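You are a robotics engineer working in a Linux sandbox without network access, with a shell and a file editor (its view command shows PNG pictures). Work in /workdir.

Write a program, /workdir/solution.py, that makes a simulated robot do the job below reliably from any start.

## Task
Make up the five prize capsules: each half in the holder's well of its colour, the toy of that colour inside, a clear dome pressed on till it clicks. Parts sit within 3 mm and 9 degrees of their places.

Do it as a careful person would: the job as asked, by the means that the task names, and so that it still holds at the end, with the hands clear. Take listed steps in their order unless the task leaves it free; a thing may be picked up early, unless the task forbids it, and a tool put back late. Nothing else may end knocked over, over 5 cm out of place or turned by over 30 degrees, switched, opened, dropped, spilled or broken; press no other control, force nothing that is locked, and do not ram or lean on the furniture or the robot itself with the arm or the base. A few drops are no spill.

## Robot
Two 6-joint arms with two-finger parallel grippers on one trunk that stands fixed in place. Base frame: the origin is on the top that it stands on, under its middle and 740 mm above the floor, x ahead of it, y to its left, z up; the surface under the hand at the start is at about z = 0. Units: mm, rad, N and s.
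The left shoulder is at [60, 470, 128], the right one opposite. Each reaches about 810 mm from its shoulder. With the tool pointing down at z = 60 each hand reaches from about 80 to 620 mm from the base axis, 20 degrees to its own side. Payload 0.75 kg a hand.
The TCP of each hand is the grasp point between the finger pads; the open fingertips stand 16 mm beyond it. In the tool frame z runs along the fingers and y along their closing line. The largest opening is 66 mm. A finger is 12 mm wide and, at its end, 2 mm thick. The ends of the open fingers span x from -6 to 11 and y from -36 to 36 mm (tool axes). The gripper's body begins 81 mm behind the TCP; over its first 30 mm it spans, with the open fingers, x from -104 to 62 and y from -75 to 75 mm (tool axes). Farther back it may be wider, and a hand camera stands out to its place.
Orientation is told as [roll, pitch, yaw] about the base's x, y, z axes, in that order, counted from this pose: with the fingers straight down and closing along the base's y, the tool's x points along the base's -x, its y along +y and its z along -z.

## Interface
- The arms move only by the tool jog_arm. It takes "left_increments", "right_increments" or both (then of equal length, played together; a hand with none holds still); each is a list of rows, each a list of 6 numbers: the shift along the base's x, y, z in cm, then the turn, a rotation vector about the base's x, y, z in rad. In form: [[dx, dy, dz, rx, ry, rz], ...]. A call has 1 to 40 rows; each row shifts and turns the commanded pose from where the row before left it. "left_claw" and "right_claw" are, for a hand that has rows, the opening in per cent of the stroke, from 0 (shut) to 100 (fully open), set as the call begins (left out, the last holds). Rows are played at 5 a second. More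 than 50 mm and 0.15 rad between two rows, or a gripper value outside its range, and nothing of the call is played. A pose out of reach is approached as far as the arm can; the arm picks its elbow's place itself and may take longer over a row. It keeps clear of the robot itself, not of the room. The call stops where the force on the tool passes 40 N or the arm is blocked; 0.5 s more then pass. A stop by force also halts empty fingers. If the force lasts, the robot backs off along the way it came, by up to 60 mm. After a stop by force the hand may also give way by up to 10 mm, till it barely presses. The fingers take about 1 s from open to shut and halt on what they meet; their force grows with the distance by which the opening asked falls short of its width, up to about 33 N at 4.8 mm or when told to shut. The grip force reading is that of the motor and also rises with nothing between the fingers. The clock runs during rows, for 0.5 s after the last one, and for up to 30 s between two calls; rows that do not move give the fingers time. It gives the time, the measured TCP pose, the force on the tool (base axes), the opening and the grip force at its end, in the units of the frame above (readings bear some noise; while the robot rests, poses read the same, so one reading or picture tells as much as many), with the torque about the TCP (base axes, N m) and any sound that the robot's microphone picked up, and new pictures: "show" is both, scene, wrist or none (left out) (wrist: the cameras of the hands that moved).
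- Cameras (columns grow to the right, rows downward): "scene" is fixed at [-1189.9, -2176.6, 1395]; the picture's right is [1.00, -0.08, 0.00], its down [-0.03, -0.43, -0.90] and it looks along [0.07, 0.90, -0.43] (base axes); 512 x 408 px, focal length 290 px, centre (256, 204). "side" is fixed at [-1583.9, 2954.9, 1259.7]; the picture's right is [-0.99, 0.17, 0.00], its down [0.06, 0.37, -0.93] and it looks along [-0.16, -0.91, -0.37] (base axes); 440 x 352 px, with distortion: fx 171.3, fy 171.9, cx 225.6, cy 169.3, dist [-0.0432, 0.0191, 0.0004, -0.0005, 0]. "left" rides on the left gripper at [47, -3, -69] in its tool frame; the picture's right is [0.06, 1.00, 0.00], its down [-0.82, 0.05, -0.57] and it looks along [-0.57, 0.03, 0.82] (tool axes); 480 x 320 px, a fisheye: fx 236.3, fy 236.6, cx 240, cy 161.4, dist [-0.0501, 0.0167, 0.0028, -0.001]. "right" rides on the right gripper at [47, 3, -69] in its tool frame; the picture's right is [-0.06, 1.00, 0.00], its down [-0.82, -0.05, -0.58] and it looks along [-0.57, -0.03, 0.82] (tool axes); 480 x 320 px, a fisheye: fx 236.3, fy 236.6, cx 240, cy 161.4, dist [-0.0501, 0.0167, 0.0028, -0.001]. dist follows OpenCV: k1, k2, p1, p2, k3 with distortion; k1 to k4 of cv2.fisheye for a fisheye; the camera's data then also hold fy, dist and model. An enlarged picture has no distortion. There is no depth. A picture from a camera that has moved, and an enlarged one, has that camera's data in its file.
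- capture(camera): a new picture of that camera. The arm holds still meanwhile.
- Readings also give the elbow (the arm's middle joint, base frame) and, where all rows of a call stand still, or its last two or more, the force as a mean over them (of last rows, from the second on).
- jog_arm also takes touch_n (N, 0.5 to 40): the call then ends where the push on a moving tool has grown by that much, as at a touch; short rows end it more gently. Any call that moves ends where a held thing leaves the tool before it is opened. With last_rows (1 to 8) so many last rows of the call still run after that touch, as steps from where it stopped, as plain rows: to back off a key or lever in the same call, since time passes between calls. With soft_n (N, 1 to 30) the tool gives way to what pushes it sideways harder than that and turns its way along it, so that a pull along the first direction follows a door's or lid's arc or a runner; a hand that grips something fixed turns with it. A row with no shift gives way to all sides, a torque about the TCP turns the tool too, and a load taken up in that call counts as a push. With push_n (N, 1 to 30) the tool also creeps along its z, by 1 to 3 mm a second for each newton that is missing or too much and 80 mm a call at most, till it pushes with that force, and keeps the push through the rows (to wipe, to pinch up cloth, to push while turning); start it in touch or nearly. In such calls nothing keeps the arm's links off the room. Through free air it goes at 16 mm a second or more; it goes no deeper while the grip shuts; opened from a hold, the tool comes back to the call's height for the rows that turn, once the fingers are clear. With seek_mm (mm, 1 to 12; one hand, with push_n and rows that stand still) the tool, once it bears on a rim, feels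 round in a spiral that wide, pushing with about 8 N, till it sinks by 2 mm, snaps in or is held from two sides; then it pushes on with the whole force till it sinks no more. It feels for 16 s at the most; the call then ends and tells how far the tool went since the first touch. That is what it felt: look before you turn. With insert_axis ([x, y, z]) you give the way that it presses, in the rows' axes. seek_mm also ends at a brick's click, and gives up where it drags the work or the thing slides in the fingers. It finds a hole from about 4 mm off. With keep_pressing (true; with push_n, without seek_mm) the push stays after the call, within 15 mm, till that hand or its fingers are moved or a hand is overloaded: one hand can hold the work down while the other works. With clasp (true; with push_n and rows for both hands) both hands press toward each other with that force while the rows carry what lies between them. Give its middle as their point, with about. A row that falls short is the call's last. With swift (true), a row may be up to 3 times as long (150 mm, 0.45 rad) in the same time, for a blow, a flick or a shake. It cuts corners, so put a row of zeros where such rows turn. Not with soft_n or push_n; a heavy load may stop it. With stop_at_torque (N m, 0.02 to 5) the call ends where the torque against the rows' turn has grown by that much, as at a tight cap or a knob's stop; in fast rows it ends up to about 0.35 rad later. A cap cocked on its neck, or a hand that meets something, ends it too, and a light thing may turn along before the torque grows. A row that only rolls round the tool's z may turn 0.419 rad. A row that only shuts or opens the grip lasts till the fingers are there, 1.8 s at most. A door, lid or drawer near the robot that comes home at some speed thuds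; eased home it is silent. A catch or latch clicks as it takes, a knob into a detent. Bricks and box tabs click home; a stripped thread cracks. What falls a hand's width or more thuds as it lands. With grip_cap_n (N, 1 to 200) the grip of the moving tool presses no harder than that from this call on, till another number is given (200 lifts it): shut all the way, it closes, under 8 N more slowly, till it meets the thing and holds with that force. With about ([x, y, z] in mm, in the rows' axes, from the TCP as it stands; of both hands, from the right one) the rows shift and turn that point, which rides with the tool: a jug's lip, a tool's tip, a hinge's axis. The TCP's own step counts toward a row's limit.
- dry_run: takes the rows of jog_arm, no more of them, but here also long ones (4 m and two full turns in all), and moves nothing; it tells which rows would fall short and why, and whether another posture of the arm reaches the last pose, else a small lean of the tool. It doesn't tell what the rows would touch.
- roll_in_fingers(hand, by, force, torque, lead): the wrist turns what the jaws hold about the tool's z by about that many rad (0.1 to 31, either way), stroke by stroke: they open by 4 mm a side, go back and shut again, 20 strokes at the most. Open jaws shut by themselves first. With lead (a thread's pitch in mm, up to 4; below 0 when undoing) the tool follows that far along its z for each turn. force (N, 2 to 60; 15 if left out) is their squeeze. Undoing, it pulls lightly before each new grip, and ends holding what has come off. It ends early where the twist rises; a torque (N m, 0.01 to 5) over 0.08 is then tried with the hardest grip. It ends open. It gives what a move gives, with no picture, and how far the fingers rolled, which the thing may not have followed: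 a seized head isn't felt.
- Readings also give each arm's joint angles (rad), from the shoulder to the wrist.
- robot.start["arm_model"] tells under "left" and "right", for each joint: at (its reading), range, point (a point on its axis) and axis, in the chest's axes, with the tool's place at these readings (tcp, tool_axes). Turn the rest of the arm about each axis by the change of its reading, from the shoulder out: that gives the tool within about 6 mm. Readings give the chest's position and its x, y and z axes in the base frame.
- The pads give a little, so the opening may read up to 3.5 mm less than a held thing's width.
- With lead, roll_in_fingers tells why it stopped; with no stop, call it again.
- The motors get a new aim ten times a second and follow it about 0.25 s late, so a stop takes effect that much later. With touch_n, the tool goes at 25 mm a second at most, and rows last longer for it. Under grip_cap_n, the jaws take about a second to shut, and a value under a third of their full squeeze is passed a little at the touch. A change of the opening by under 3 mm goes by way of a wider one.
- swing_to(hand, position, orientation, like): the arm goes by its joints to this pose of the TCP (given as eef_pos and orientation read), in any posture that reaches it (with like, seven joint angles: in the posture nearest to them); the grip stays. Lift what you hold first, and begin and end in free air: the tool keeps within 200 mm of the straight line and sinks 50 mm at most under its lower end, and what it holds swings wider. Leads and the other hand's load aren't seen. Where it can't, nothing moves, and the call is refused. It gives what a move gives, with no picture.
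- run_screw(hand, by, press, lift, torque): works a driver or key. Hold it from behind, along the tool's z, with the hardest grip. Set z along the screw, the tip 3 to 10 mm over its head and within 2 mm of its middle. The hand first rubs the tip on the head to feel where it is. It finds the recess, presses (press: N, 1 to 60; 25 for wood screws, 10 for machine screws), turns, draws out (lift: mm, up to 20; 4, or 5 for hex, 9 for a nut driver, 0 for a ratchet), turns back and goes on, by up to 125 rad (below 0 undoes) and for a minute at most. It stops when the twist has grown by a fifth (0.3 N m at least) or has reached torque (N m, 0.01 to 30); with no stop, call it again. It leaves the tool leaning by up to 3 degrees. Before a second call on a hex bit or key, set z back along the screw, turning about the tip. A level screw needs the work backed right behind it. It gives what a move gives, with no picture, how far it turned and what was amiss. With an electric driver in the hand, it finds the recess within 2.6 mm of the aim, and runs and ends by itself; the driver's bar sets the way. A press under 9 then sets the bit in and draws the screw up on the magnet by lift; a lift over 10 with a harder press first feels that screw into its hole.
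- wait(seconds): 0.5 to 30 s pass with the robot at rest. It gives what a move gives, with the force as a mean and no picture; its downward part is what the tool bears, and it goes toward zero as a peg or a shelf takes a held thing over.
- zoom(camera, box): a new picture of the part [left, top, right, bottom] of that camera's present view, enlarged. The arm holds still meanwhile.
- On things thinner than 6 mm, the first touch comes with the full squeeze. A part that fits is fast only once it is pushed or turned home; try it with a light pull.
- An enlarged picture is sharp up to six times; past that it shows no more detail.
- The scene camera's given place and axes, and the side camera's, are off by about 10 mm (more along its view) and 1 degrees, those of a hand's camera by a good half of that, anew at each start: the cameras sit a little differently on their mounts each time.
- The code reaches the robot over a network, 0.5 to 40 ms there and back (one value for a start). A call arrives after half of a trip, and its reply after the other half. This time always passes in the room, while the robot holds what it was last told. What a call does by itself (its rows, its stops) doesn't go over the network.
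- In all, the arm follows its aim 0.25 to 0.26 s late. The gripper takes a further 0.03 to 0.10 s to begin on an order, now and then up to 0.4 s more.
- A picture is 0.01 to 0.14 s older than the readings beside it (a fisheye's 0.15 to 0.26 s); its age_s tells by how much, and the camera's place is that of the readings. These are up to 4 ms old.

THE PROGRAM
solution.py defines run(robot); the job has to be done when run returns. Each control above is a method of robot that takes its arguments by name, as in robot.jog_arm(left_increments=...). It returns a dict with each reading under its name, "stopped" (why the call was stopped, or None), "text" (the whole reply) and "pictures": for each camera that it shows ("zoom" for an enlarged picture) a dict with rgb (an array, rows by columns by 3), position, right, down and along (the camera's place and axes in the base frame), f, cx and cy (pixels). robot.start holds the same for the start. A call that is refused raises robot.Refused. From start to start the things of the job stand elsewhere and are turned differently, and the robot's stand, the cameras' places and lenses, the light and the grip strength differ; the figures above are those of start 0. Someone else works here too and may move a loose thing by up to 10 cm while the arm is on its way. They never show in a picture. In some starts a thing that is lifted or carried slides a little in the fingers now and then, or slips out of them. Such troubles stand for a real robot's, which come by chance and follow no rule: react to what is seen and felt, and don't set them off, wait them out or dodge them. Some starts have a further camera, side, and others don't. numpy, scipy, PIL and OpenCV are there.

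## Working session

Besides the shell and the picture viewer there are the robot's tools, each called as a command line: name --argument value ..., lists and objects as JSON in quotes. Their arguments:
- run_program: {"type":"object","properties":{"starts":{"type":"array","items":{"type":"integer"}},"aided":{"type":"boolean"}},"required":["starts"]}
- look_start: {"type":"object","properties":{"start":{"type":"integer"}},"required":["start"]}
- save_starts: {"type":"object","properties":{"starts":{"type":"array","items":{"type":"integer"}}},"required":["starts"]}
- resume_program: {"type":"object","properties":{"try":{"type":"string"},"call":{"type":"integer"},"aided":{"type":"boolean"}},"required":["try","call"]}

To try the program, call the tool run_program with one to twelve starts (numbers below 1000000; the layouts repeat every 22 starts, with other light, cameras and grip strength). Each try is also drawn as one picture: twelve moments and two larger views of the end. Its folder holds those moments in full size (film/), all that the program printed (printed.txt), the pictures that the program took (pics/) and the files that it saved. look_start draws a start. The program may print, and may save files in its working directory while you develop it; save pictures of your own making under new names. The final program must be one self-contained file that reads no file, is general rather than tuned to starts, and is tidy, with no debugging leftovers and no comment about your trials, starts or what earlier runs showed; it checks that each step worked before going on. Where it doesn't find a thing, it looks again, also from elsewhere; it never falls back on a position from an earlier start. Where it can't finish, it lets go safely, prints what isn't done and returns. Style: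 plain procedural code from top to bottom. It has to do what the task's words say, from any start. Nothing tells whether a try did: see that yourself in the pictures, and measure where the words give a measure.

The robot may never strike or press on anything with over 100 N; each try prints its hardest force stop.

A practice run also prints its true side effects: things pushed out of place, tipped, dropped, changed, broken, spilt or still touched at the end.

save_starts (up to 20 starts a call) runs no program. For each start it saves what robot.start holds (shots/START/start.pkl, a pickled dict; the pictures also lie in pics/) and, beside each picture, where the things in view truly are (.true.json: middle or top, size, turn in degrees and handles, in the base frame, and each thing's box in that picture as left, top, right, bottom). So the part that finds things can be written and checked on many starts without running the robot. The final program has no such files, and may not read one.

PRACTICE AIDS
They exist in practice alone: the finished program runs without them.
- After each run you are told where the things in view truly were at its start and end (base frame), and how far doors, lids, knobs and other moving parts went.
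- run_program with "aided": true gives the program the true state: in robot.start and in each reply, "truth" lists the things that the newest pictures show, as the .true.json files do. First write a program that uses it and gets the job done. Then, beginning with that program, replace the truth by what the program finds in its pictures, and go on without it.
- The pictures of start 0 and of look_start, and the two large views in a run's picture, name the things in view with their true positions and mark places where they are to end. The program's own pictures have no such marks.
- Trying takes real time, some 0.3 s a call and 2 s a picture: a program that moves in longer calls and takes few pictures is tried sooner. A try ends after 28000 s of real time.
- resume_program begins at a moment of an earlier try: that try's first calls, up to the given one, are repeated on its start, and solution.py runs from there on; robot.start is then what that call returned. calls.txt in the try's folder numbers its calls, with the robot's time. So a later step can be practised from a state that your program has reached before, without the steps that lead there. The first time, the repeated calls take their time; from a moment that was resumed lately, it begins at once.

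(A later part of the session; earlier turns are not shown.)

```bash
cd /workdir/dev && cat src/80_job.py
```

```text
# ---------------------------------------------------------------- finding and gripping

def seat_of(world, kind, well):
    return carry(world["holder"], well_in_holder(well, SEAT[kind]))


def known_part(world, kind, well):
    """The loose part that this well needs next, or None. Domes and open capsules are paired from side to side."""
    parts = [part for part in world["parts"] if part["kind"] == kind]
    if kind != "dome":
        return next((part for part in parts if part["colour"] == world["order"][well]), None)
    for part in parts:
        if part.get("well") == well:
            return part
    bare = sorted((other for other in range(5) if "dome" not in world["wells"][other]),
                  key=lambda other: seat_of(world, kind, other)[1])
    domes = sorted(parts, key=lambda part: -part["score"])[:len(bare)]
    domes = sorted((part for part in domes if part["score"] >= min(domes[0]["score"], 0.07)),
                   key=lambda part: part["place"][1])
    return domes[bare.index(well) * len(domes) // len(bare)] if domes else None


def nearest_arm(world, place):
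    return min(world["arms"], key=lambda arm: np.linalg.norm((arm["shoulder"] - place)[:2]))


def look_round(robot, world, place, height=170.0):
    """A wide view from above a place, entered in the list of parts."""
    arm = nearest_arm(world, place)
    pose = hand_pose(place * [1, 1, 0] + UP * height, bearing(arm, place))
    travel(robot, world, arm, drawn_back(world, arm, pose), rest=3, gap=OPEN_GAP)
    note_parts(world, take_view(robot, arm))


def search(robot, world, kind, well):
    """The part that a well needs next; if it is not known, look all over the table for it."""
    here = seat_of(world, kind, well)
    spots = [np.array([x, y, 0.0]) for x in (110, 290, 470) for y in range(-375, 376, 150)]
    while not known_part(world, kind, well):
        if not spots:
            raise Trouble("it was not found")
        spots.sort(key=lambda spot: -np.linalg.norm(spot - here))
        here = spots.pop()
        look_round(robot, world, here)
    return known_part(world, kind, well)


def see_round(view, kind, colour, foot, play):
    """The foot of the upright half or dome that stands within play of this foot, or None."""
    pose, score = fit_round(view, SHAPES[kind], frame(np.eye(3), foot), play)
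    coloured = kind == "dome" or colour_share(view, colour, carry(pose, circle(24) * 21 + UP * 30)) > 0.5
    return pose[:3, 3] if score >= LEAST_SCORE[kind] and coloured else None


def measure_part(robot, arm, part, play):
    """Find a loose part within play of its noted place, and note where it is. Tells whether it is there."""
    kind, place = part["kind"], part["place"]
    view = view_of(robot, arm, place + UP * 13, PART_SIZE[kind][0] + 12 + play)
    if kind != "toy":
        foot = see_round(view, kind, part["colour"], place, [0, 0, 0, play, play, 3.3])
        if foot is not None:
            part.update(place=foot, doubt=100.0, score=0.2)
        return foot is not None
    outline = toy_outline(view, part["colour"], place, play)
    if outline is not None:
        part.update(place=middle_of(outline, 0.0), doubt=100.0, outline=outline,
                    grips=toy_grips(view, part["colour"], outline))
    return outline is not None


def backed_off(pose, distance):
    return shifted(pose, -pose[:3, 2] * distance)


def visit_part(robot, world, part, plan):
    """Go and measure a loose part from above. Tells whether it stands where it was seen."""
    arm, expected = plan["arm"], part["place"]
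    look = drawn_back(world, arm, backed_off(holding(expected, plan["yaw"], plan["hold"]), 70 - grip_height(part)))
    travel(robot, world, arm, look_pose(world, arm, expected)[0] if part["kind"] == "toy" else look, 3, gap=OPEN_GAP)
    note_parts(world, take_view(robot, arm))
    if np.linalg.norm(part["place"] - expected) > 25:
        return False
    if measure_part(robot, arm, part, 12.0):
        return True
    note_failure(world, arm, expected, plan["yaw"])
    forget(world, part)
    if part["kind"] == "dome":
        world["not domes"].append(part)
    if part["kind"] != "dome" or part["score"] > 0.07:
        look_round(robot, world, expected)
    return False


def close_on(robot, world, part, plan):
    """Bring the open fingers round a measured part, see that it is between them and grip. Tells whether they hold it."""
    arm, kind, yaw, gap = plan["arm"], part["kind"], plan["yaw"], OPEN_GAP
    if kind == "toy":
        part["place"] = middle_of(part["outline"], yaw)
        gap = max(open_gap(kind), np.ptp(part["outline"] @ turn(UP * yaw)[:, 1]) + 13)
    place, above = part["place"], PART_SIZE[kind][1] - grip_height(part)
    grip = holding(place, yaw, plan["hold"])
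    travel(robot, world, arm, backed_off(grip, above + 16), gap=gap)
    move(robot, arm, backed_off(grip, above + 7), stride=6.0)
    ready = not move(robot, arm, backed_off(grip, 1.5), stride=5.0, touch_n=GUARD_FORCE)["stopped"]
    if ready:
        settle(robot, arm, grip, 1.0, 5)
        jog(robot, arm, [[0.0] * 6])
        ready = np.linalg.norm(tip_error(arm, grip)) < 5 and measure_part(robot, arm, part, 5.0) \
            and np.linalg.norm((part["place"] - place)[:2]) < (6 if kind == "toy" else 3)
    if ready:
        set_gap(robot, arm, 0.0, grip_cap_n=GRIP_FORCE[kind])
        if 8 < arm["gap"] < 34 if kind == "toy" else 42 < arm["gap"] < 52:
            hold = inverse(tool_pose(arm)) @ frame(turn(UP * yaw), place if kind == "toy" else part["place"])
            hold[1, 3] = 0.0
            arm["held"] = dict(part, hold=hold, gap=arm["gap"], taker=plan["taker"])
            return True
        part["escapes"] = part.get("escapes", 0) + 1
        set_gap(robot, arm, gap)
    note_failure(world, arm, place, yaw)
    move(robot, arm, within_reach(arm, backed_off(tool_pose(arm), 50)), stride=12.0)
    return False


def take_part(robot, world, part, well):
    """Try to pick up a loose part for a well. Gives the plan that worked, or None."""
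    seat = seat_of(world, part["kind"], well)
    plan = plan_grip(world, part, seat, world["arms"])
    if plan["cost"] == np.inf:
        forget(world, part)
        raise Trouble("it is out of reach")
    if not visit_part(robot, world, part, plan):
        return None
    arm, plan = plan["arm"], plan_grip(world, part, seat, [plan["arm"]])
    if plan["cost"] == np.inf or not close_on(robot, world, part, plan):
        return None
    forget(world, part)
    held = arm["held"]
    held["well"] = well
    if held["kind"] == "toy":
        outline = held_outline(robot, arm)
        held["outline"] = carry(inverse(tool_pose(arm) @ held["hold"]), held["outline"]) if outline is None else outline
    rise(robot, arm, 16.0, stride=6.0, rest=0)
    return plan


def held_outline(robot, arm):
    """The ground plan of the held toy about the foot that it is thought to have, or None."""
    foot = held_foot(arm)
    outline = toy_outline(view_of(robot, arm, foot + UP * 13, 36.0), arm["held"]["colour"], foot, 2.0)
    return None if outline is None else carry(inverse(tool_pose(arm) @ arm["held"]["hold"]), outline)


def measure_held(robot, arm):
    """See how the part sits in the fingers now. Tells whether it was seen well."""
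    held, tool = arm["held"], tool_pose(arm)
    guess, kind = tool @ held["hold"], held["kind"]
    if kind == "toy":
        outline = held_outline(robot, arm)
        if outline is None:
            return False
        slides = np.sort(outline[:, 0])[[0, -1]] - np.sort(held["outline"][:, 0])[[0, -1]]
        if np.ptp(slides) < 3:
            held["hold"] = held["hold"] @ frame(np.eye(3), [slides.mean(), 0, 0])
        return np.ptp(slides) < 3
    view = view_of(robot, arm, carry(guess, UP * 13), PART_SIZE[kind][0] + 20)
    pose, score = fit_round(view, SHAPES[kind], guess, [1.6, 1.6, 0, 1.6, 1.6, 1.6], tool[:3, :3])
    far_pose, far_score = fit_round(view, SHAPES[kind], guess, [1.6, 13, 0, 10, 0.8, 10], tool[:3, :3])
    if far_score > score + 0.02:
        pose, score = far_pose, far_score
    if score >= LEAST_SCORE[kind]:
        held["hold"] = inverse(tool) @ pose
    return score >= LEAST_SCORE[kind]


def held_well(arm):
    """Whether the part can be seated as it is held: the fingers must neither reach too low nor stand too wide."""
    held = arm["held"]
    if held["kind"] == "toy":
        return held["gap"] < 24
    return carry(inverse(held["hold"]), finger_points(held["gap"], [0]))[:, 2].min() > LOWEST_GRIP[held["kind"]]


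def rise(robot, arm, height, **options):
    move(robot, arm, within_reach(arm, shifted(tool_pose(arm), UP * height)), **options)


def let_go(robot, arm, gap):
    """Open the fingers and draw them straight up."""
    arm["held"] = None
    set_gap(robot, arm, gap)
    rise(robot, arm, 22.0, stride=6.0, rest=0)
    rise(robot, arm, 35.0, stride=15.0, rest=3)


def press_down(robot, arm, place, yaw, force):
    """Move the held part toward a place below it until it meets this much resistance. Tells whether it did."""
    return bool(move(robot, arm, holding(place, yaw, arm["held"]["hold"]), stride=2.0, touch_n=force)["stopped"])


def put_down(robot, world, arm):
    """Stand the held part on a free place of the table."""
    held = arm["held"]
    place, yaw = free_spot(world, arm)
    travel(robot, world, arm, holding(place + UP * 20, yaw, held["hold"]), rest=3)
    measure_held(robot, arm)
    move(robot, arm, holding(place + UP * 9, yaw, held["hold"]), stride=5.0)
    press_down(robot, arm, place, yaw, 7.0)
    let_go(robot, arm, max(open_gap(held["kind"]), held["gap"] + 12))
    world["parts"].append(dict(held, place=place, doubt=300.0, grips=None, relays=held.get("relays", 0) + 1))


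# ---------------------------------------------------------------- seating

def held_post(arm, tool):
    """The held part as an upright cylinder (x, y, radius, bottom, top) with the tool at this pose."""
    x, y, z = (tool @ arm["held"]["hold"])[:3, 3]
    radius, height = PART_SIZE[arm["held"]["kind"]]
    return x, y, radius + 3, z - 2, z + height + 2


def see_seat(robot, world, arm, well):
    """Where the held part's foot has to go, as this hand sees it from here, or None."""
    kind, expected = arm["held"]["kind"], seat_of(world, "half", well)
    if kind != "half":
        view = view_of(robot, arm, expected + UP * 26, 40.0)
        foot = see_round(view, "half", world["order"][well], expected, [0, 0, 0, 8, 8, 3.2])
        return None if foot is None else foot + UP * (SEAT[kind] - SEAT["half"])
    view = take_view(robot, arm)
    posts = [(*well_in_holder(other)[:2], 26.5, HOLDER_SIZE[2], capsule_top(world, other) + 1)
             for other in range(5) if world["wells"][other]] + [held_post(arm, inverse(world["holder"]) @ view["tool"])]
    pose, count, _ = fit_holder(view, world["order"], inverse(view["camera"]) @ world["holder"], posts, (8, 4, 2), 400.0)
    return carry(view["camera"] @ pose, well_in_holder(well, SEAT[kind])) if count >= 60 else None


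def find_holder_again(robot, world, arm):
    """Look for the holder from higher up, and note where it stands now."""
    middle = carry(world["holder"], UP * 170)
    across = np.arctan2(world["holder"][1, 1], world["holder"][0, 1])
    across += np.pi * (abs(wrap(across - bearing(arm, middle))) > np.pi / 2)
    for back, twist in ((0, 0.0), (-70, 0.0), (70, 0.0), (0, 0.7), (0, -0.7)):
        pose = hand_pose(middle + turn(UP * across) @ [40 + back, 0, 0], across + twist)
        travel(robot, world, arm, drawn_back(world, arm, pose), rest=3)
        view = take_view(robot, arm)
        guess = guess_holder(view, world["order"], 8.0)
        if guess is not None:
            pose, count, _ = fit_holder(view, world["order"], guess, (), (12, 7, 4, 2))
            if count >= 70:
                pose = view["camera"] @ pose
                world["holder"] = flat_frame(*pose[:2, 3], np.arctan2(pose[1, 0], pose[0, 0]))
                return


def watching_poses(world, arm, seat, yaw, height):
    """Poses round a well, best first: the well is not hidden, and the held part shows against the bare table."""
    held, view = arm["held"], dict(arm["wide"], arm=arm, gap=arm["gap"])
    fingers, points = finger_mask(view, 4.0).astype(np.float32), moving_points(arm)
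    rim = seat * [1, 1, 0] + circle(24) * 31 + UP * (HOLDER_SIZE[2] if held["kind"] == "half" else 38)
    options = []
    for aside in np.vstack([circle(12) * 50, circle(12) * 72]):
        pose = holding(seat * [1, 1, 0] + aside + UP * height, yaw, held["hold"])
        view["camera"] = pose @ arm["mount"]
        eye = view["camera"][:3, 3]
        hidden = (sample(fingers, project(view, rim)[None])[0] != 0) | behind_posts(eye, rim, [held_post(arm, pose)])
        behind = on_plane(view, project(view, carry(pose @ held["hold"], circle(8) * 18 + UP * 10)), 30.0)
        slant = np.linalg.norm((seat - eye)[:2]) / (eye[2] - 40)
        cost = 12 * hidden.mean() + 1.5 * (on_holder(world, behind).mean() + slant ** 2) + np.linalg.norm(aside) / 60
        cost += max(0, 12 - spare_reach(arm, pose)) / 3 + max(0, 10 - clearance(world, carry(pose, points)))
        options.append((cost, pose))
    return [pose for _, pose in sorted(options, key=lambda option: option[0])]


def line_up(robot, world, arm, well):
    """Bring the held part beside its well, measure both, and go over the well.

    Gives the seat and the yaw to set the part in with, or None if it has to be gripped anew.
    """
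    held, seat_seen = arm["held"], False
    height = max(capsule_top(world, other) for other in range(5)) + SAG + 8
    for attempt in range(4):
        seat = seat_of(world, held["kind"], well)
        cost, yaw = best_yaw(world, arm, seat, held["hold"], held["gap"] + 8)
        if cost == np.inf or not held_well(arm):
            return None
        pose = watching_poses(world, arm, seat, yaw, height)[2 * attempt]
        travel(robot, world, arm, drawn_back(world, arm, pose), rest=3)
        part_seen, seat = measure_held(robot, arm), see_seat(robot, world, arm, well)
        seat_seen |= seat is not None
        if not seat_seen and attempt == 1:
            find_holder_again(robot, world, arm)
        if seat is not None and part_seen and held_well(arm):
            travel(robot, world, arm, within_reach(arm, holding(seat * [1, 1, 0] + UP * height, yaw, held["hold"])), 0)
            return seat, yaw
    if not seat_seen:
        raise Trouble("its place was not seen")
    return None


def lower_to(robot, arm, place, yaw):
    """Lower the held part to just this place, correcting its course on the way."""
    goal = holding(place, yaw, arm["held"]["hold"])
    for above in (11.0, 4.0):
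        move(robot, arm, shifted(goal, UP * above), stride=8.0)
    settle(robot, arm, goal)


def seat_half(robot, arm, seat, yaw):
    """Set the half into its well. Tells whether it went in and was let go."""
    lower_to(robot, arm, seat + UP * 18, yaw)
    press_down(robot, arm, seat, yaw, 7.0)
    if held_foot(arm)[2] > seat[2] + 7:
        return False
    let_go(robot, arm, 57.0)
    return True


def seat_toy(robot, arm, seat, yaw):
    """Take the toy as deep into the half as the opening fingers fit. Tells whether it went in and was let go."""
    held = arm["held"]
    gap, depth = held["gap"] + 3.6, MOUTH_HEIGHT - SEAT["toy"]
    fingers = carry(inverse(held["hold"]), finger_points(gap, np.arange(0, 30, 0.25)))
    fits = fingers[np.linalg.norm(fingers[:, :2], axis=1) > MOUTH_RADIUS - 0.3, 2].min()
    mouth, place = seat + UP * depth, seat + UP * max(depth - fits, 0.5)
    lower_to(robot, arm, mouth + UP * 2, yaw)
    if not press_down(robot, arm, place + UP * 2, yaw, 7.0):
        settle(robot, arm, holding(place, yaw, held["hold"]), 1.0, 3)
    if held_foot(arm)[2] > min(place[2] + 8, mouth[2] - 4):
        return False
    arm["held"] = None
    set_gap(robot, arm, gap)
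    # Above the toy the fingers close a little, so that the half cannot cling to them.
    rise(robot, arm, 11.0, stride=4.0)
    rise(robot, arm, 50.0, stride=12.0, rest=3, gap=gap - 6)
    set_gap(robot, arm, 46.0)
    return True


def clicked(arm):
    return "snap" in arm["heard"] or "click" in arm["heard"]


def seat_dome(robot, arm, seat, yaw):
    """Press the dome onto the half's neck. Tells whether it went over the neck and was let go."""
    lower_to(robot, arm, seat + UP * 9, yaw)
    for force in (8.0, 13.0):
        press_down(robot, arm, seat - UP * 2.5 * force, yaw, force)
        if clicked(arm):
            break
        if held_foot(arm)[2] > seat[2] + 5:
            return False
    settle(robot, arm, holding(seat, yaw, arm["held"]["hold"]), 1.0, 1)
    let_go(robot, arm, 57.0)
    return True


def press_with_fingertips(robot, arm, top, yaw, forces):
    """Press on a point with the nearly shut fingertips, with each force in turn until a click is heard."""
    set_gap(robot, arm, 6.0)
    for above in (16.0, 8.0):
        move(robot, arm, within_reach(arm, hand_pose(top + UP * above, yaw)), stride=8.0)
    settle(robot, arm, hand_pose(top + UP * 4, yaw))
    for force in forces:
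        if not clicked(arm):
            move(robot, arm, hand_pose(top - UP * 2.5 * force, yaw), stride=2.0, touch_n=force)
    rise(robot, arm, 40.0, stride=8.0)
    set_gap(robot, arm, OPEN_GAP)


def seen_in_well(robot, world, arm, well, foot, play):
    """The parts that a picture from here shows in a well, whose floor lies within play of foot."""
    view, parts = view_of(robot, arm, foot + UP * 26, 42.0), []
    foot = see_round(view, "half", world["order"][well], foot, [1.6, 1.6, 0, play, play, 2.4])
    if foot is not None:
        parts = ["half", "toy"] if holds_toy(view, foot) else ["half"]
    return parts


def review_well(robot, world, well):
    """Look into an open well from up to three sides, and note what it holds."""
    arm, parts = nearest_arm(world, seat_of(world, "half", well)), []
    for attempt in range(3):
        if attempt == 2 and not parts:
            find_holder_again(robot, world, arm)
        foot = seat_of(world, "half", well)
        pose, yaw = look_pose(world, arm, foot + UP * 20)
        travel(robot, world, arm, pose, rest=3, gap=OPEN_GAP)
        parts = max(parts, seen_in_well(robot, world, arm, well, foot, 6.5), key=len)
        if len(parts) == 2:
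            break
        note_failure(world, arm, foot, yaw)
    world["wells"][well] = parts


def confirm(robot, world, arm, kind, well, seat, yaw):
    """Check a part that has just been let go in its place, and note it as done."""
    if kind != "dome":
        if kind not in seen_in_well(robot, world, arm, well, seat + UP * (SEAT["half"] - SEAT[kind]), 4.0):
            raise Trouble("it does not sit in its place")
    elif not clicked(arm):
        press_with_fingertips(robot, arm, seat + UP * (PART_SIZE[kind][1] + 3), yaw, (12.0, 20.0))
        if not clicked(arm):
            world["parts"].append({"kind": kind, "colour": None, "place": seat + UP * 2, "doubt": 0.0, "score": 0.2,
                                   "well": well})
            raise Trouble("it did not click")
    elif see_round(view_of(robot, arm, seat, 42.0), kind, None, seat, [1.6, 1.6, 0, 4, 4, 2.4]) is None:
        review_well(robot, world, well)
        if len(world["wells"][well]) < 2:
            raise Trouble("the capsule has left its well")
    world["wells"][well].append(kind)


def fit_part(robot, world, kind, well):
    """Fetch the part that a well needs next and seat it."""
    seater = {"half": seat_half, "toy": seat_toy, "dome": seat_dome}[kind]
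    for _ in range(6):
        plan = take_part(robot, world, search(robot, world, kind, well), well)
        if plan is None:
            continue
        arm = plan["arm"]
        for _ in range(3):
            way_in = plan["direct"] and line_up(robot, world, arm, well)
            if not way_in:
                break
            arm["heard"] = ""
            if seater(robot, arm, *way_in):
                return confirm(robot, world, arm, kind, well, *way_in)
            note_failure(world, arm, *way_in)
            rise(robot, arm, 25.0, stride=6.0)
        put_down(robot, world, arm)
    raise Trouble("it could not be taken and seated")


# ---------------------------------------------------------------- the job

def set_up(robot, arms):
    """Calibrate both hands and map the table."""
    views = []
    for arm in arms:
        park(robot, arm)
    for arm in arms:
        own = survey(robot, arm)
        park(robot, arm)
        know_camera(arm, own)
        views += own
    order = find_order(robot, arms, views)
    world = {"arms": arms, "order": order, "holder": calibrate_on_holder(robot, arms, order),
             "wells": [[] for _ in order], "parts": [], "not domes": [], "failures": [], "fixed": list(STAND)}
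    for arm in arms:
        world["fixed"] += [(*arm["shoulder"][:2], 105.0, 22.0), (*arm["shoulder"][:2], 65.0, 150.0)]
    for view in views:
        note_parts(world, place_view(view))
    world["tall"] = map_tall_things(world, views)
    return world


def recover(robot, world, well):
    """After trouble at a well: put down what is still held, look for what has been lost, and look into the well."""
    for _ in range(3):
        try:
            for arm in world["arms"]:
                if arm["held"]:
                    put_down(robot, world, arm)
                if arm["lost"]:
                    lost, arm["lost"] = arm["lost"], None
                    world["parts"].append(dict(lost, doubt=np.inf, grips=None, escapes=lost.get("escapes", 0) + 1))
                    rise(robot, arm, 50.0, stride=12.0)
                    look_round(robot, world, lost["place"], height=120.0)
            return review_well(robot, world, well)
        except (Trouble, robot.Refused):
            continue


def make_capsules(robot, world):
    """All halves, then all toys, then all domes; a step that fails is tried again after the others of its kind."""
    troubles = {(well, step): [] for well in range(5) for step in range(3)}
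    while True:
        due = [(len(done), len(troubles[well, len(done)]), well) for well, done in enumerate(world["wells"])
               if len(done) < 3 and len(troubles[well, len(done)]) < MOST_TROUBLES]
        if not due:
            return troubles
        step, _, well = min(due)
        try:
            fit_part(robot, world, STEPS[step], well)
        except (Trouble, robot.Refused) as trouble:
            troubles[well, step].append(str(trouble))
            recover(robot, world, well)


def run(robot):
    arms = [make_arm(robot.start, hand) for hand in HANDS]
    try:
        world = set_up(robot, arms)
    except (Trouble, robot.Refused) as trouble:
        print("Not done: no capsule is made up, because %s." % trouble)
        return
    troubles = make_capsules(robot, world)
    for arm in arms:
        park(robot, arm)
    for well, done in enumerate(world["wells"]):
        if len(done) < 3:
            print("Not done: the %s capsule lacks its %s (%s)."
                  % (world["order"][well], ", ".join(STEPS[len(done):]), troubles[well, len(done)][-1]))
```

```bash
cd /workdir/dev && cat src/30_view.py src/40_holder.py
```

```text
# ---------------------------------------------------------------- pictures

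def take_view(robot, arm, box=WIDE_VIEW):
    picture = robot.zoom(camera=arm["name"], box=[float(side) for side in box])["pictures"]["zoom"]
    view = {"arm": arm, "joints": arm["joints"], "gap": arm["gap"], "rgb": picture["rgb"],
            "f": picture["f"], "centre": np.array([picture["cx"], picture["cy"]])}
    return place_view(view)


def place_view(view):
    """Set the view's tool and camera poses from the arm's present calibration."""
    arm = view["arm"]
    view["tool"] = forward(arm["true"], view["joints"])[0]
    view["camera"] = view["tool"] @ arm["mount"]
    return view


def view_of(robot, arm, point, radius):
    """An enlarged picture of the ball of this radius about a point."""
    local = carry(inverse(tool_pose(arm) @ arm["mount"]), point)
    off_axis = np.arctan2(np.hypot(*local[:2]), local[2])
    lens = arm["lens"]
    middle = unit(local[:2]) * lens["f"] * off_axis * (1 - 0.045 * off_axis ** 2) + [lens["cx"], lens["cy"]]
    half = np.clip(lens["f"] * np.arctan(radius / np.linalg.norm(local)), 40, 150)
    middle = np.clip(middle, [half, half], [480 - half, 320 - half])
    return take_view(robot, arm, np.r_[middle - half, middle + half])


def pixels(view, local):
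    return local[..., :2] / np.maximum(local[..., 2:], 1e-3) * view["f"] + view["centre"]


def project(view, points):
    return pixels(view, carry(inverse(view["camera"]), points))


def rays(view, spots):
    """Directions, in the base frame, in which these pixels look."""
    flat = (np.asarray(spots, float) - view["centre"]) / view["f"]
    return unit(np.concatenate([flat, np.ones_like(flat[..., :1])], -1)) @ view["camera"][:3, :3].T


def on_plane(view, spots, height):
    origin, directions = view["camera"][:3, 3], rays(view, spots)
    return origin + directions * ((height - origin[2]) / np.minimum(directions[..., 2:], -1e-3))


def sample(image, spots):
    """The image's values at these pixels; nan outside it."""
    spots = np.clip(spots, -10, 5000).astype(np.float32)
    return cv2.remap(image, np.ascontiguousarray(spots[..., 0]), np.ascontiguousarray(spots[..., 1]),
                     cv2.INTER_LINEAR, borderMode=cv2.BORDER_CONSTANT, borderValue=(np.nan,) * 4)


def measure_white(views):
    """The table's colour as this camera sees it: the commonest tint below the hand."""
    found = []
    for view in views:
        rows, columns = np.mgrid[0:480:6, 0:480:6]
        spots = np.dstack([columns, rows])
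        under = (rays(view, spots)[..., 2] < -0.8) & (finger_mask(view)[rows, columns] == 0)
        found.append(view["rgb"][rows[under], columns[under]].astype(np.float32) + 0.5)
    found = np.vstack(found)
    white = np.median(found, 0)
    for _ in range(3):
        tint = found / white
        white = np.median(found[np.ptp(tint, axis=1) < 0.08 * tint.max(1)], 0)
    return white.astype(np.float32)


def balanced(view, blur=0.6):
    """The picture with the table made grey and about as bright as 1; glare comes out white."""
    white = view["arm"]["white"]
    image = np.minimum((view["rgb"].astype(np.float32) + 0.5) / white, 255 / white.max())
    return cv2.GaussianBlur(image, (0, 0), blur)


def hue_planes(image):
    """Hue (degrees, from -60 on), saturation and brightness."""
    hue, saturation, brightness = cv2.split(cv2.cvtColor(np.nan_to_num(image), cv2.COLOR_RGB2HSV))
    return (hue + 60) % 360 - 60, saturation, brightness


def colour_masks(image, paler=0.0):
    hue, saturation, brightness = hue_planes(image)
    return {name: (hue > low) & (hue < high) & (saturation > least - paler) & (brightness > 0.3)
            for name, (low, high, least) in COLOURS.items()}


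def finger_mask(view, margin=1.5):
    """Pixels that the hand's own fingers may cover."""
    mask = np.zeros((VIEW_SIZE, VIEW_SIZE), np.uint8)
    to_camera = inverse(view["arm"]["mount"])
    for side in (-1, 1):
        corners = [[x, side * (view["gap"] / 2 + y), z]
                   for z, low, high, thick in ((16.4, -3, 8, 2.6), (-35, -11.5, 28, 23), (-70, -20, 20, 45))
                   for x in (low, high) for y in (0.6, thick)]
        spots = np.clip(pixels(view, carry(to_camera, corners)), -2e4, 2e4)
        cv2.fillConvexPoly(mask, cv2.convexHull(spots.astype(np.int32)), 1)
    return (cv2.distanceTransform(1 - mask, cv2.DIST_L2, 3) <= margin * view["f"] / 90).astype(np.uint8)


def edge_profiles(view, image, local, outward, along, reach):
    """Colour profiles across the edges of a model given in the camera's frame."""
    spots = pixels(view, local)
    tangent = unit(pixels(view, local + along * 0.1) - spots)
    normals = np.c_[-tangent[:, 1], tangent[:, 0]]
    normals *= np.sign(((pixels(view, local + outward * 0.1) - spots) * normals).sum(1))[:, None]
    steps = np.arange(-reach - 2, reach + 2.1, 0.5)
    return spots, normals, steps[4:-4], sample(image, spots[:, None] + steps[:, None] * normals[:, None])


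def strongest_edges(steps, rise, allowed, least):
    """Per profile: whether it has a clear allowed rise, and where that lies."""
    rise = np.nan_to_num(rise)
    rows = np.arange(len(rise))
    peak = np.clip((rise * allowed).argmax(1), 1, rise.shape[1] - 2)
    before, top, after = rise[rows, peak - 1], rise[rows, peak], rise[rows, peak + 1]
    found = allowed[rows, peak] & (top > least) & (top >= before) & (top >= after)
    return found, steps[peak] + 0.25 * (before - after) / np.minimum(before - 2 * top + after, -1e-6)


# ---------------------------------------------------------------- holder and calibration

def holder_edges():
    """Points on the rings' outer edges and round the holder's top, their normals and their well (5: none)."""
    points, normals, wells = [], [], []
    for well in range(5):
        points.append(circle(48) * RING_RADIUS + well_in_holder(well, HOLDER_SIZE[2]))
        normals.append(circle(48))
        wells += [well] * 48
    for normal in circle(4).round():
        along = np.cross(UP, normal)
        length = abs(along @ HOLDER_SIZE) - 10
        spread = np.linspace(-0.5, 0.5, int(length / 7))[:, None] * length
        points.append(normal * HOLDER_SIZE / 2 + along * spread + UP * (HOLDER_SIZE[2] - 0.2))
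        normals.append(np.tile(normal, (len(spread), 1)))
        wells += [5] * len(spread)
    return np.vstack(points), np.vstack(normals), np.array(wells)


def well_in_holder(well, height=0.0):
    return np.array([(well - 2) * WELL_PITCH, 0.0, height])


def find_rings(view):
    """The middle pixel of each colour's ring: a blob of its size that lies on the bright holder."""
    image, fingers, found = balanced(view), finger_mask(view), []
    masks = colour_masks(image, 0.16)
    masks["red"] |= masks.pop("pink")   # a pink ring's edges blend to red
    for colour, mask in masks.items():
        mask = cv2.morphologyEx(mask.astype(np.uint8), cv2.MORPH_CLOSE, np.ones((5, 5)))
        for contour in cv2.findContours(mask, cv2.RETR_EXTERNAL, cv2.CHAIN_APPROX_NONE)[0]:
            hull = cv2.convexHull(contour)[:, 0]
            if len(contour) < 30 or hull.min() < 2 or hull.max() > 477 or fingers[hull[:, 1], hull[:, 0]].any():
                continue
            middle, sides, _ = cv2.minAreaRect(on_plane(view, hull, HOLDER_SIZE[2])[:, :2].astype(np.float32))
            middle = np.r_[middle, HOLDER_SIZE[2]]
            around = sample(image, project(view, middle + circle(32) * (max(sides) / 2 + 4))[None])[0].min(1)
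            if 42 < min(sides) <= max(sides) < 95 and (around > 1.2).mean() > 0.5:
                hue, saturation, _ = hue_planes(image[cv2.fillConvexPoly(np.zeros_like(mask), hull, 1) & mask > 0][None])
                pink = colour == "red" and np.median(hue[saturation >= np.percentile(saturation, 60)]) < -5
                found.append((cv2.contourArea(hull), "pink" if pink else colour, middle))
    rings = {}
    for _, colour, middle in sorted(found, key=lambda ring: -ring[0]):
        if colour not in rings and all(np.linalg.norm(middle - other) > 30 for other in rings.values()):
            rings[colour] = middle
    return {colour: project(view, middle) for colour, middle in rings.items()}


def order_of_wells(views):
    """The wells' colours from one end of the holder to the other, or None if the views leave that in doubt."""
    gaps = []
    for view in views:
        rings = {colour: on_plane(view, spot, HOLDER_SIZE[2]) for colour, spot in find_rings(view).items()}
        gaps += [(a, b, np.linalg.norm(rings[a] - rings[b]) / WELL_PITCH) for a, b in combinations(rings, 2)]
    orders = sorted((sum(min(abs(abs(order.index(a) - order.index(b)) - gap), 1) for a, b, gap in gaps), order)
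                    for order in permutations(COLOURS) if order[0] > order[-1])
    return orders[0][1] if orders[0][0] < orders[1][0] - 1.5 else None


def guess_holder(view, order, tolerance=3.0):
    """A rough pose of the holder in the camera's frame from the rings in view, or None."""
    rings = find_rings(view)
    if len(rings) < 3:
        return None
    model = np.array([well_in_holder(order.index(colour), HOLDER_SIZE[2]) for colour in rings])
    spots = np.array(list(rings.values()))
    places = on_plane(view, spots, HOLDER_SIZE[2])[:, :2]
    axis, middle = np.polyfit(model[:, 0], places, 1)
    guess = inverse(view["camera"]) @ flat_frame(*middle, np.arctan2(axis[1], axis[0]))
    fit = least_squares(lambda six: np.r_[(pixels(view, carry(guess @ nudge(six), model)) - spots).ravel(),
                                          six[:2] / 0.06], np.zeros(6), x_scale=[0.01] * 3 + [1] * 3)
    return guess @ nudge(fit.x) if np.abs(fit.fun[:-2]).max() < tolerance else None


def behind_posts(eye, points, posts):
    """Which points are hidden from the eye by upright cylinders (x, y, radius, bottom, top)."""
    hidden = np.zeros(len(points), bool)
    for x, y, radius, bottom, top in posts:
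        heights = np.linspace(bottom, top, 9)[:, None]
        share = (heights - points[:, 2]) / (eye[2] - points[:, 2])
        passing = points[:, :2] + share[..., None] * (eye - points)[:, :2]
        hidden |= ((np.linalg.norm(passing - [x, y], axis=2) < radius) & (share > 0)).any(0)
    return hidden


def fit_holder(view, order, guess, posts=(), reaches=(7, 4, 2), pull=0.0):
    """Fit the holder's pose in the camera's frame to its edges.

    Gives the pose, the number of edge points that agree with it and its covariance. pull holds
    the tilt near the guess; posts, in the holder's frame, hide edges behind them.
    """
    points, normals, wells = holder_edges()
    image, fingers, pose = balanced(view), finger_mask(view, 3.0).astype(np.float32), guess
    sign = np.where(wells == 5, -1, 1)
    values = np.zeros(7)   # the pose's change, then the pixels by which bright parts look too large
    for reach in reaches:
        local, eye = carry(pose, points), inverse(pose)[:3, 3]
        spots, across, steps, profiles = edge_profiles(
            view, image, local, normals @ pose[:3, :3].T, np.cross(UP, normals) @ pose[:3, :3].T, reach)
        pale = profiles.min(2)
        masks = colour_masks(profiles, 0.1)
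        plain = profiles.max(2) < 1.55 * pale
        inside = plain & (wells == 5)[:, None]
        for well, colour in enumerate(order):
            inside[wells == well] = masks[colour][wells == well]
        rise = sign[:, None] * (pale[:, 5:-3] - pale[:, 3:-5]) / np.fmax(pale[:, 8:], pale[:, :-8])
        found, offset = strongest_edges(steps, rise, inside[:, :-8] & plain[:, 8:], 0.05)
        found &= (sample(fingers, spots[None])[0] == 0) & (local[:, 2] > 20) & ~behind_posts(eye, points, posts)
        wall = ((pixels(view, carry(pose, points * [1, 1, 0])) - spots) * across).sum(1)
        found &= (wells < 5) | (wall < -0.5) | (wall > reach + 3)
        if found.sum() < 30:
            return None, 0, None
        edges = (spots + offset[:, None] * across)[found]

        def misfit(values):
            miss = ((pixels(view, carry(guess @ nudge(values), points[found])) - edges) * across[found]).sum(1)
            miss = miss - values[6] * sign[found]
            return np.r_[np.arcsinh(miss * 6 / reach) * reach / 6, values[:2] * pull, values[6]]

        fit = least_squares(misfit, values, x_scale=[0.01] * 3 + [1] * 4)
        values, pose = fit.x, guess @ nudge(fit.x)
    covariance = np.linalg.pinv(fit.jac.T @ fit.jac)[:6, :6] * 0.6 ** 2
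    return pose, int((np.abs(fit.fun[:-3]) < 0.4).sum()), covariance


def locate_fingertips(views):
    """The point between the open fingertips in the camera's frame, from the mean of like views."""
    view, given = views[0], inverse(views[0]["arm"]["given mount"])
    image = np.log(np.mean([other["rgb"].mean(2) for other in views], 0).astype(np.float32) + 20)
    points, outward, along = [], [], []
    for side in (-1, 1):
        y = side * (view["gap"] / 2 + 0.6)
        for a, b, normal in (([7.5, y, 15.7], [-2.7, y, 16.4], [0, 0, 1]),
                             ([-2.7, y, 16.4], [-7.0, y, -10.6], [-1, 0, 0]),
                             ([7.5, y + side * 1.7, 15.7], [14.3, y + side * 8.0, -1.0], [1, side, 1])):
            points += list(np.linspace(a, b, 12)[2:-2])
            outward += [normal] * 8
            along += [np.subtract(b, a)] * 8
    local = carry(given, points)
    outward, along = np.array(outward) @ given[:3, :3].T, unit(np.array(along)) @ given[:3, :3].T
    across = edge_profiles(view, image, local, outward, along, 1)[1]
    shift = np.zeros(3)
    for step, count, width in ((1.5, 10, 2.0), (0.5, 4, 1.0), (0.15, 5, 0.7)):
        grid = np.mgrid[-count:count + 1, -count:count + 1, -count:count + 1].reshape(3, -1).T
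        trials = shift + grid * step
        spots = pixels(view, local + trials[:, None])
        rise = sample(image, spots + across * width) - sample(image, spots - across * width)
        shift = trials[np.nan_to_num(rise).mean(1).argmax()]
    return carry(given, TIP) + shift


def know_camera(arm, views):
    """Learn the camera's colour cast and where it sits against the fingers."""
    arm["tips"] = locate_fingertips(views)
    arm["errors"][15:] = carry(inverse(arm["given mount"]), TIP) - arm["tips"]
    arm["true"], arm["mount"] = corrected(arm, arm["errors"])
    arm["white"] = measure_white([place_view(view) for view in views])
    arm["wide"] = {"f": views[0]["f"], "centre": views[0]["centre"]}


def add_sighting(view, order, guess=None):
    """Keep the holder's pose in this view for the calibration, if it is seen well."""
    guess = guess_holder(view, order) if guess is None else guess
    if guess is None:
        return False
    pose, count, covariance = fit_holder(view, order, guess)
    if count < 110:
        return False
    arm_play = np.diag([0.002] * 3 + [0.4] * 3) ** 2
    weight = np.linalg.cholesky(np.linalg.inv(covariance + arm_play)).T
    view["arm"]["sightings"].append({"joints": view["joints"], "holder": pose, "weight": weight})
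    return True


def calibrate(arms):
    """Fit each arm's errors and the holder's place to all sightings. Gives the holder's pose."""
    arms = [arm for arm in arms if arm["sightings"]]
    last = arms[0]["sightings"][-1]
    seen = forward(arms[0]["true"], last["joints"])[0] @ arms[0]["mount"] @ last["holder"]
    spread = np.r_[[0.06] * 6, 0.012, 0.012, 0.003, [2.0] * 3, [0.012] * 3, [6.0] * 3]

    def misfit(values):
        holder, misses = flat_frame(*values[:3]), []
        for arm, errors in zip(arms, values[3:].reshape(len(arms), -1)):
            chain, mount = corrected(arm, errors)
            for sighting in arm["sightings"]:
                miss = inverse(forward(chain, sighting["joints"])[0] @ mount @ sighting["holder"]) @ holder
                misses.append(2 * np.arcsinh(sighting["weight"] @ np.r_[turn_vector(miss[:3, :3]), miss[:3, 3]] / 2))
            misses += [(carry(mount, arm["tips"]) - TIP) / 0.3, errors / spread]
        return np.concatenate(misses)

    values = np.concatenate([[*seen[:2, 3], np.arctan2(seen[1, 0], seen[0, 0])]] + [arm["errors"] for arm in arms])
    scales = np.r_[10, 10, 0.05, np.tile(spread, len(arms))]
    values = least_squares(misfit, values, x_scale=scales, ftol=1e-3, max_nfev=15).x
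    for arm, errors in zip(arms, values[3:].reshape(len(arms), -1)):
        arm["errors"] = errors
        arm["true"], arm["mount"] = corrected(arm, errors)
    return flat_frame(*values[:3])


def park(robot, arm):
    """Take the hand up and out of the other arm's way."""
    pose = tool_pose(arm)
    if pose[2, 3] < 150:
        move(robot, arm, within_reach(arm, shifted(pose, UP * (170 - pose[2, 3]))))
    move(robot, arm, hand_pose(arm["shoulder"] * [1, 1, 0] + [190, 0, 230], 0.0), stride=45.0)
    arm["parked"] = True


def survey(robot, arm):
    """Wide pictures of this arm's side of the table, from above everything that stands on it."""
    views = []
    for x, y, yaw, lean in ((260, 440, 0.3, 0.0), (440, 400, 0.0, 0.1), (480, 290, -0.3, 0.25), (430, 120, -0.3, 0.3),
                            (310, 70, 0.0, 0.0), (170, 40, -0.3, 0.0), (100, 150, -1.2, -0.1), (170, 260, -0.4, 0.0)):
        pose = hand_pose([x, y * arm["side"], 235], yaw * arm["side"], lean)
        move(robot, arm, within_reach(arm, pose), stride=45.0, rest=3)
        views.append(take_view(robot, arm))
    return views


def view_holder(robot, arm, middle, twist, lean, height, aside=0.0):
    """A wide picture of the holder with the hand turned and leant as asked."""
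    heading = bearing(arm, middle)
    yaw = heading + twist
    tip = middle + UP * height + turn(UP * heading) @ [0, aside, 0] \
        - turn(UP * yaw) @ [np.tan(lean) * height + 10, 0, 0]
    move(robot, arm, within_reach(arm, hand_pose(tip, yaw, lean)), stride=40.0, rest=3)
    return take_view(robot, arm)


def find_order(robot, arms, views):
    """The wells' colours in their order, from more pictures if these do not show the whole holder."""
    for attempt in range(7):
        order = order_of_wells(views)
        if order and sum([add_sighting(view, order) for view in views]):
            return order
        seen = [on_plane(view, spot, HOLDER_SIZE[2]) for view in views for spot in find_rings(view).values()]
        middle = np.median(seen, 0) if seen else np.array([150.0 + 50 * attempt, 0.0, 0.0])
        arm = arms[attempt % 2]
        views.append(view_holder(robot, arm, middle, arm["side"] * (1.0 - 0.5 * (attempt // 2)), 0.0, 190.0))
        park(robot, arm)
    raise Trouble("the holder was not found")


def calibrate_on_holder(robot, arms, order):
    """Let each hand look at the holder in varied postures until it is calibrated. Gives the holder's pose."""
    holder = calibrate(arms)
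    for arm in arms:
        for twist, lean, height, aside in ((0, 0, 130, 0), (0.8, 0, 90, 0), (0.5, 0.4, 100, 0), (-0.5, 0.4, 100, 0),
                                           (-0.8, 0, 90, 0), (-0.2, 0.2, 70, 0), (0.3, 0.1, 110, 50),
                                           (-0.3, 0.1, 110, -50), (1.2, 0.1, 140, 0), (-1.2, 0.1, 140, 0)):
            if aside and len(arm["sightings"]) >= 6:
                break
            view = view_holder(robot, arm, carry(holder, UP * HOLDER_SIZE[2]), twist, lean, height, aside)
            expected = inverse(view["camera"]) @ holder
            if add_sighting(view, order) or (len(arm["sightings"]) > 2 and add_sighting(view, order, expected)):
                holder = calibrate(arms)
        park(robot, arm)
        if len(arm["sightings"]) < 4:
            raise Trouble("the %s hand could not see the holder well enough" % arm["name"])
    return holder
```

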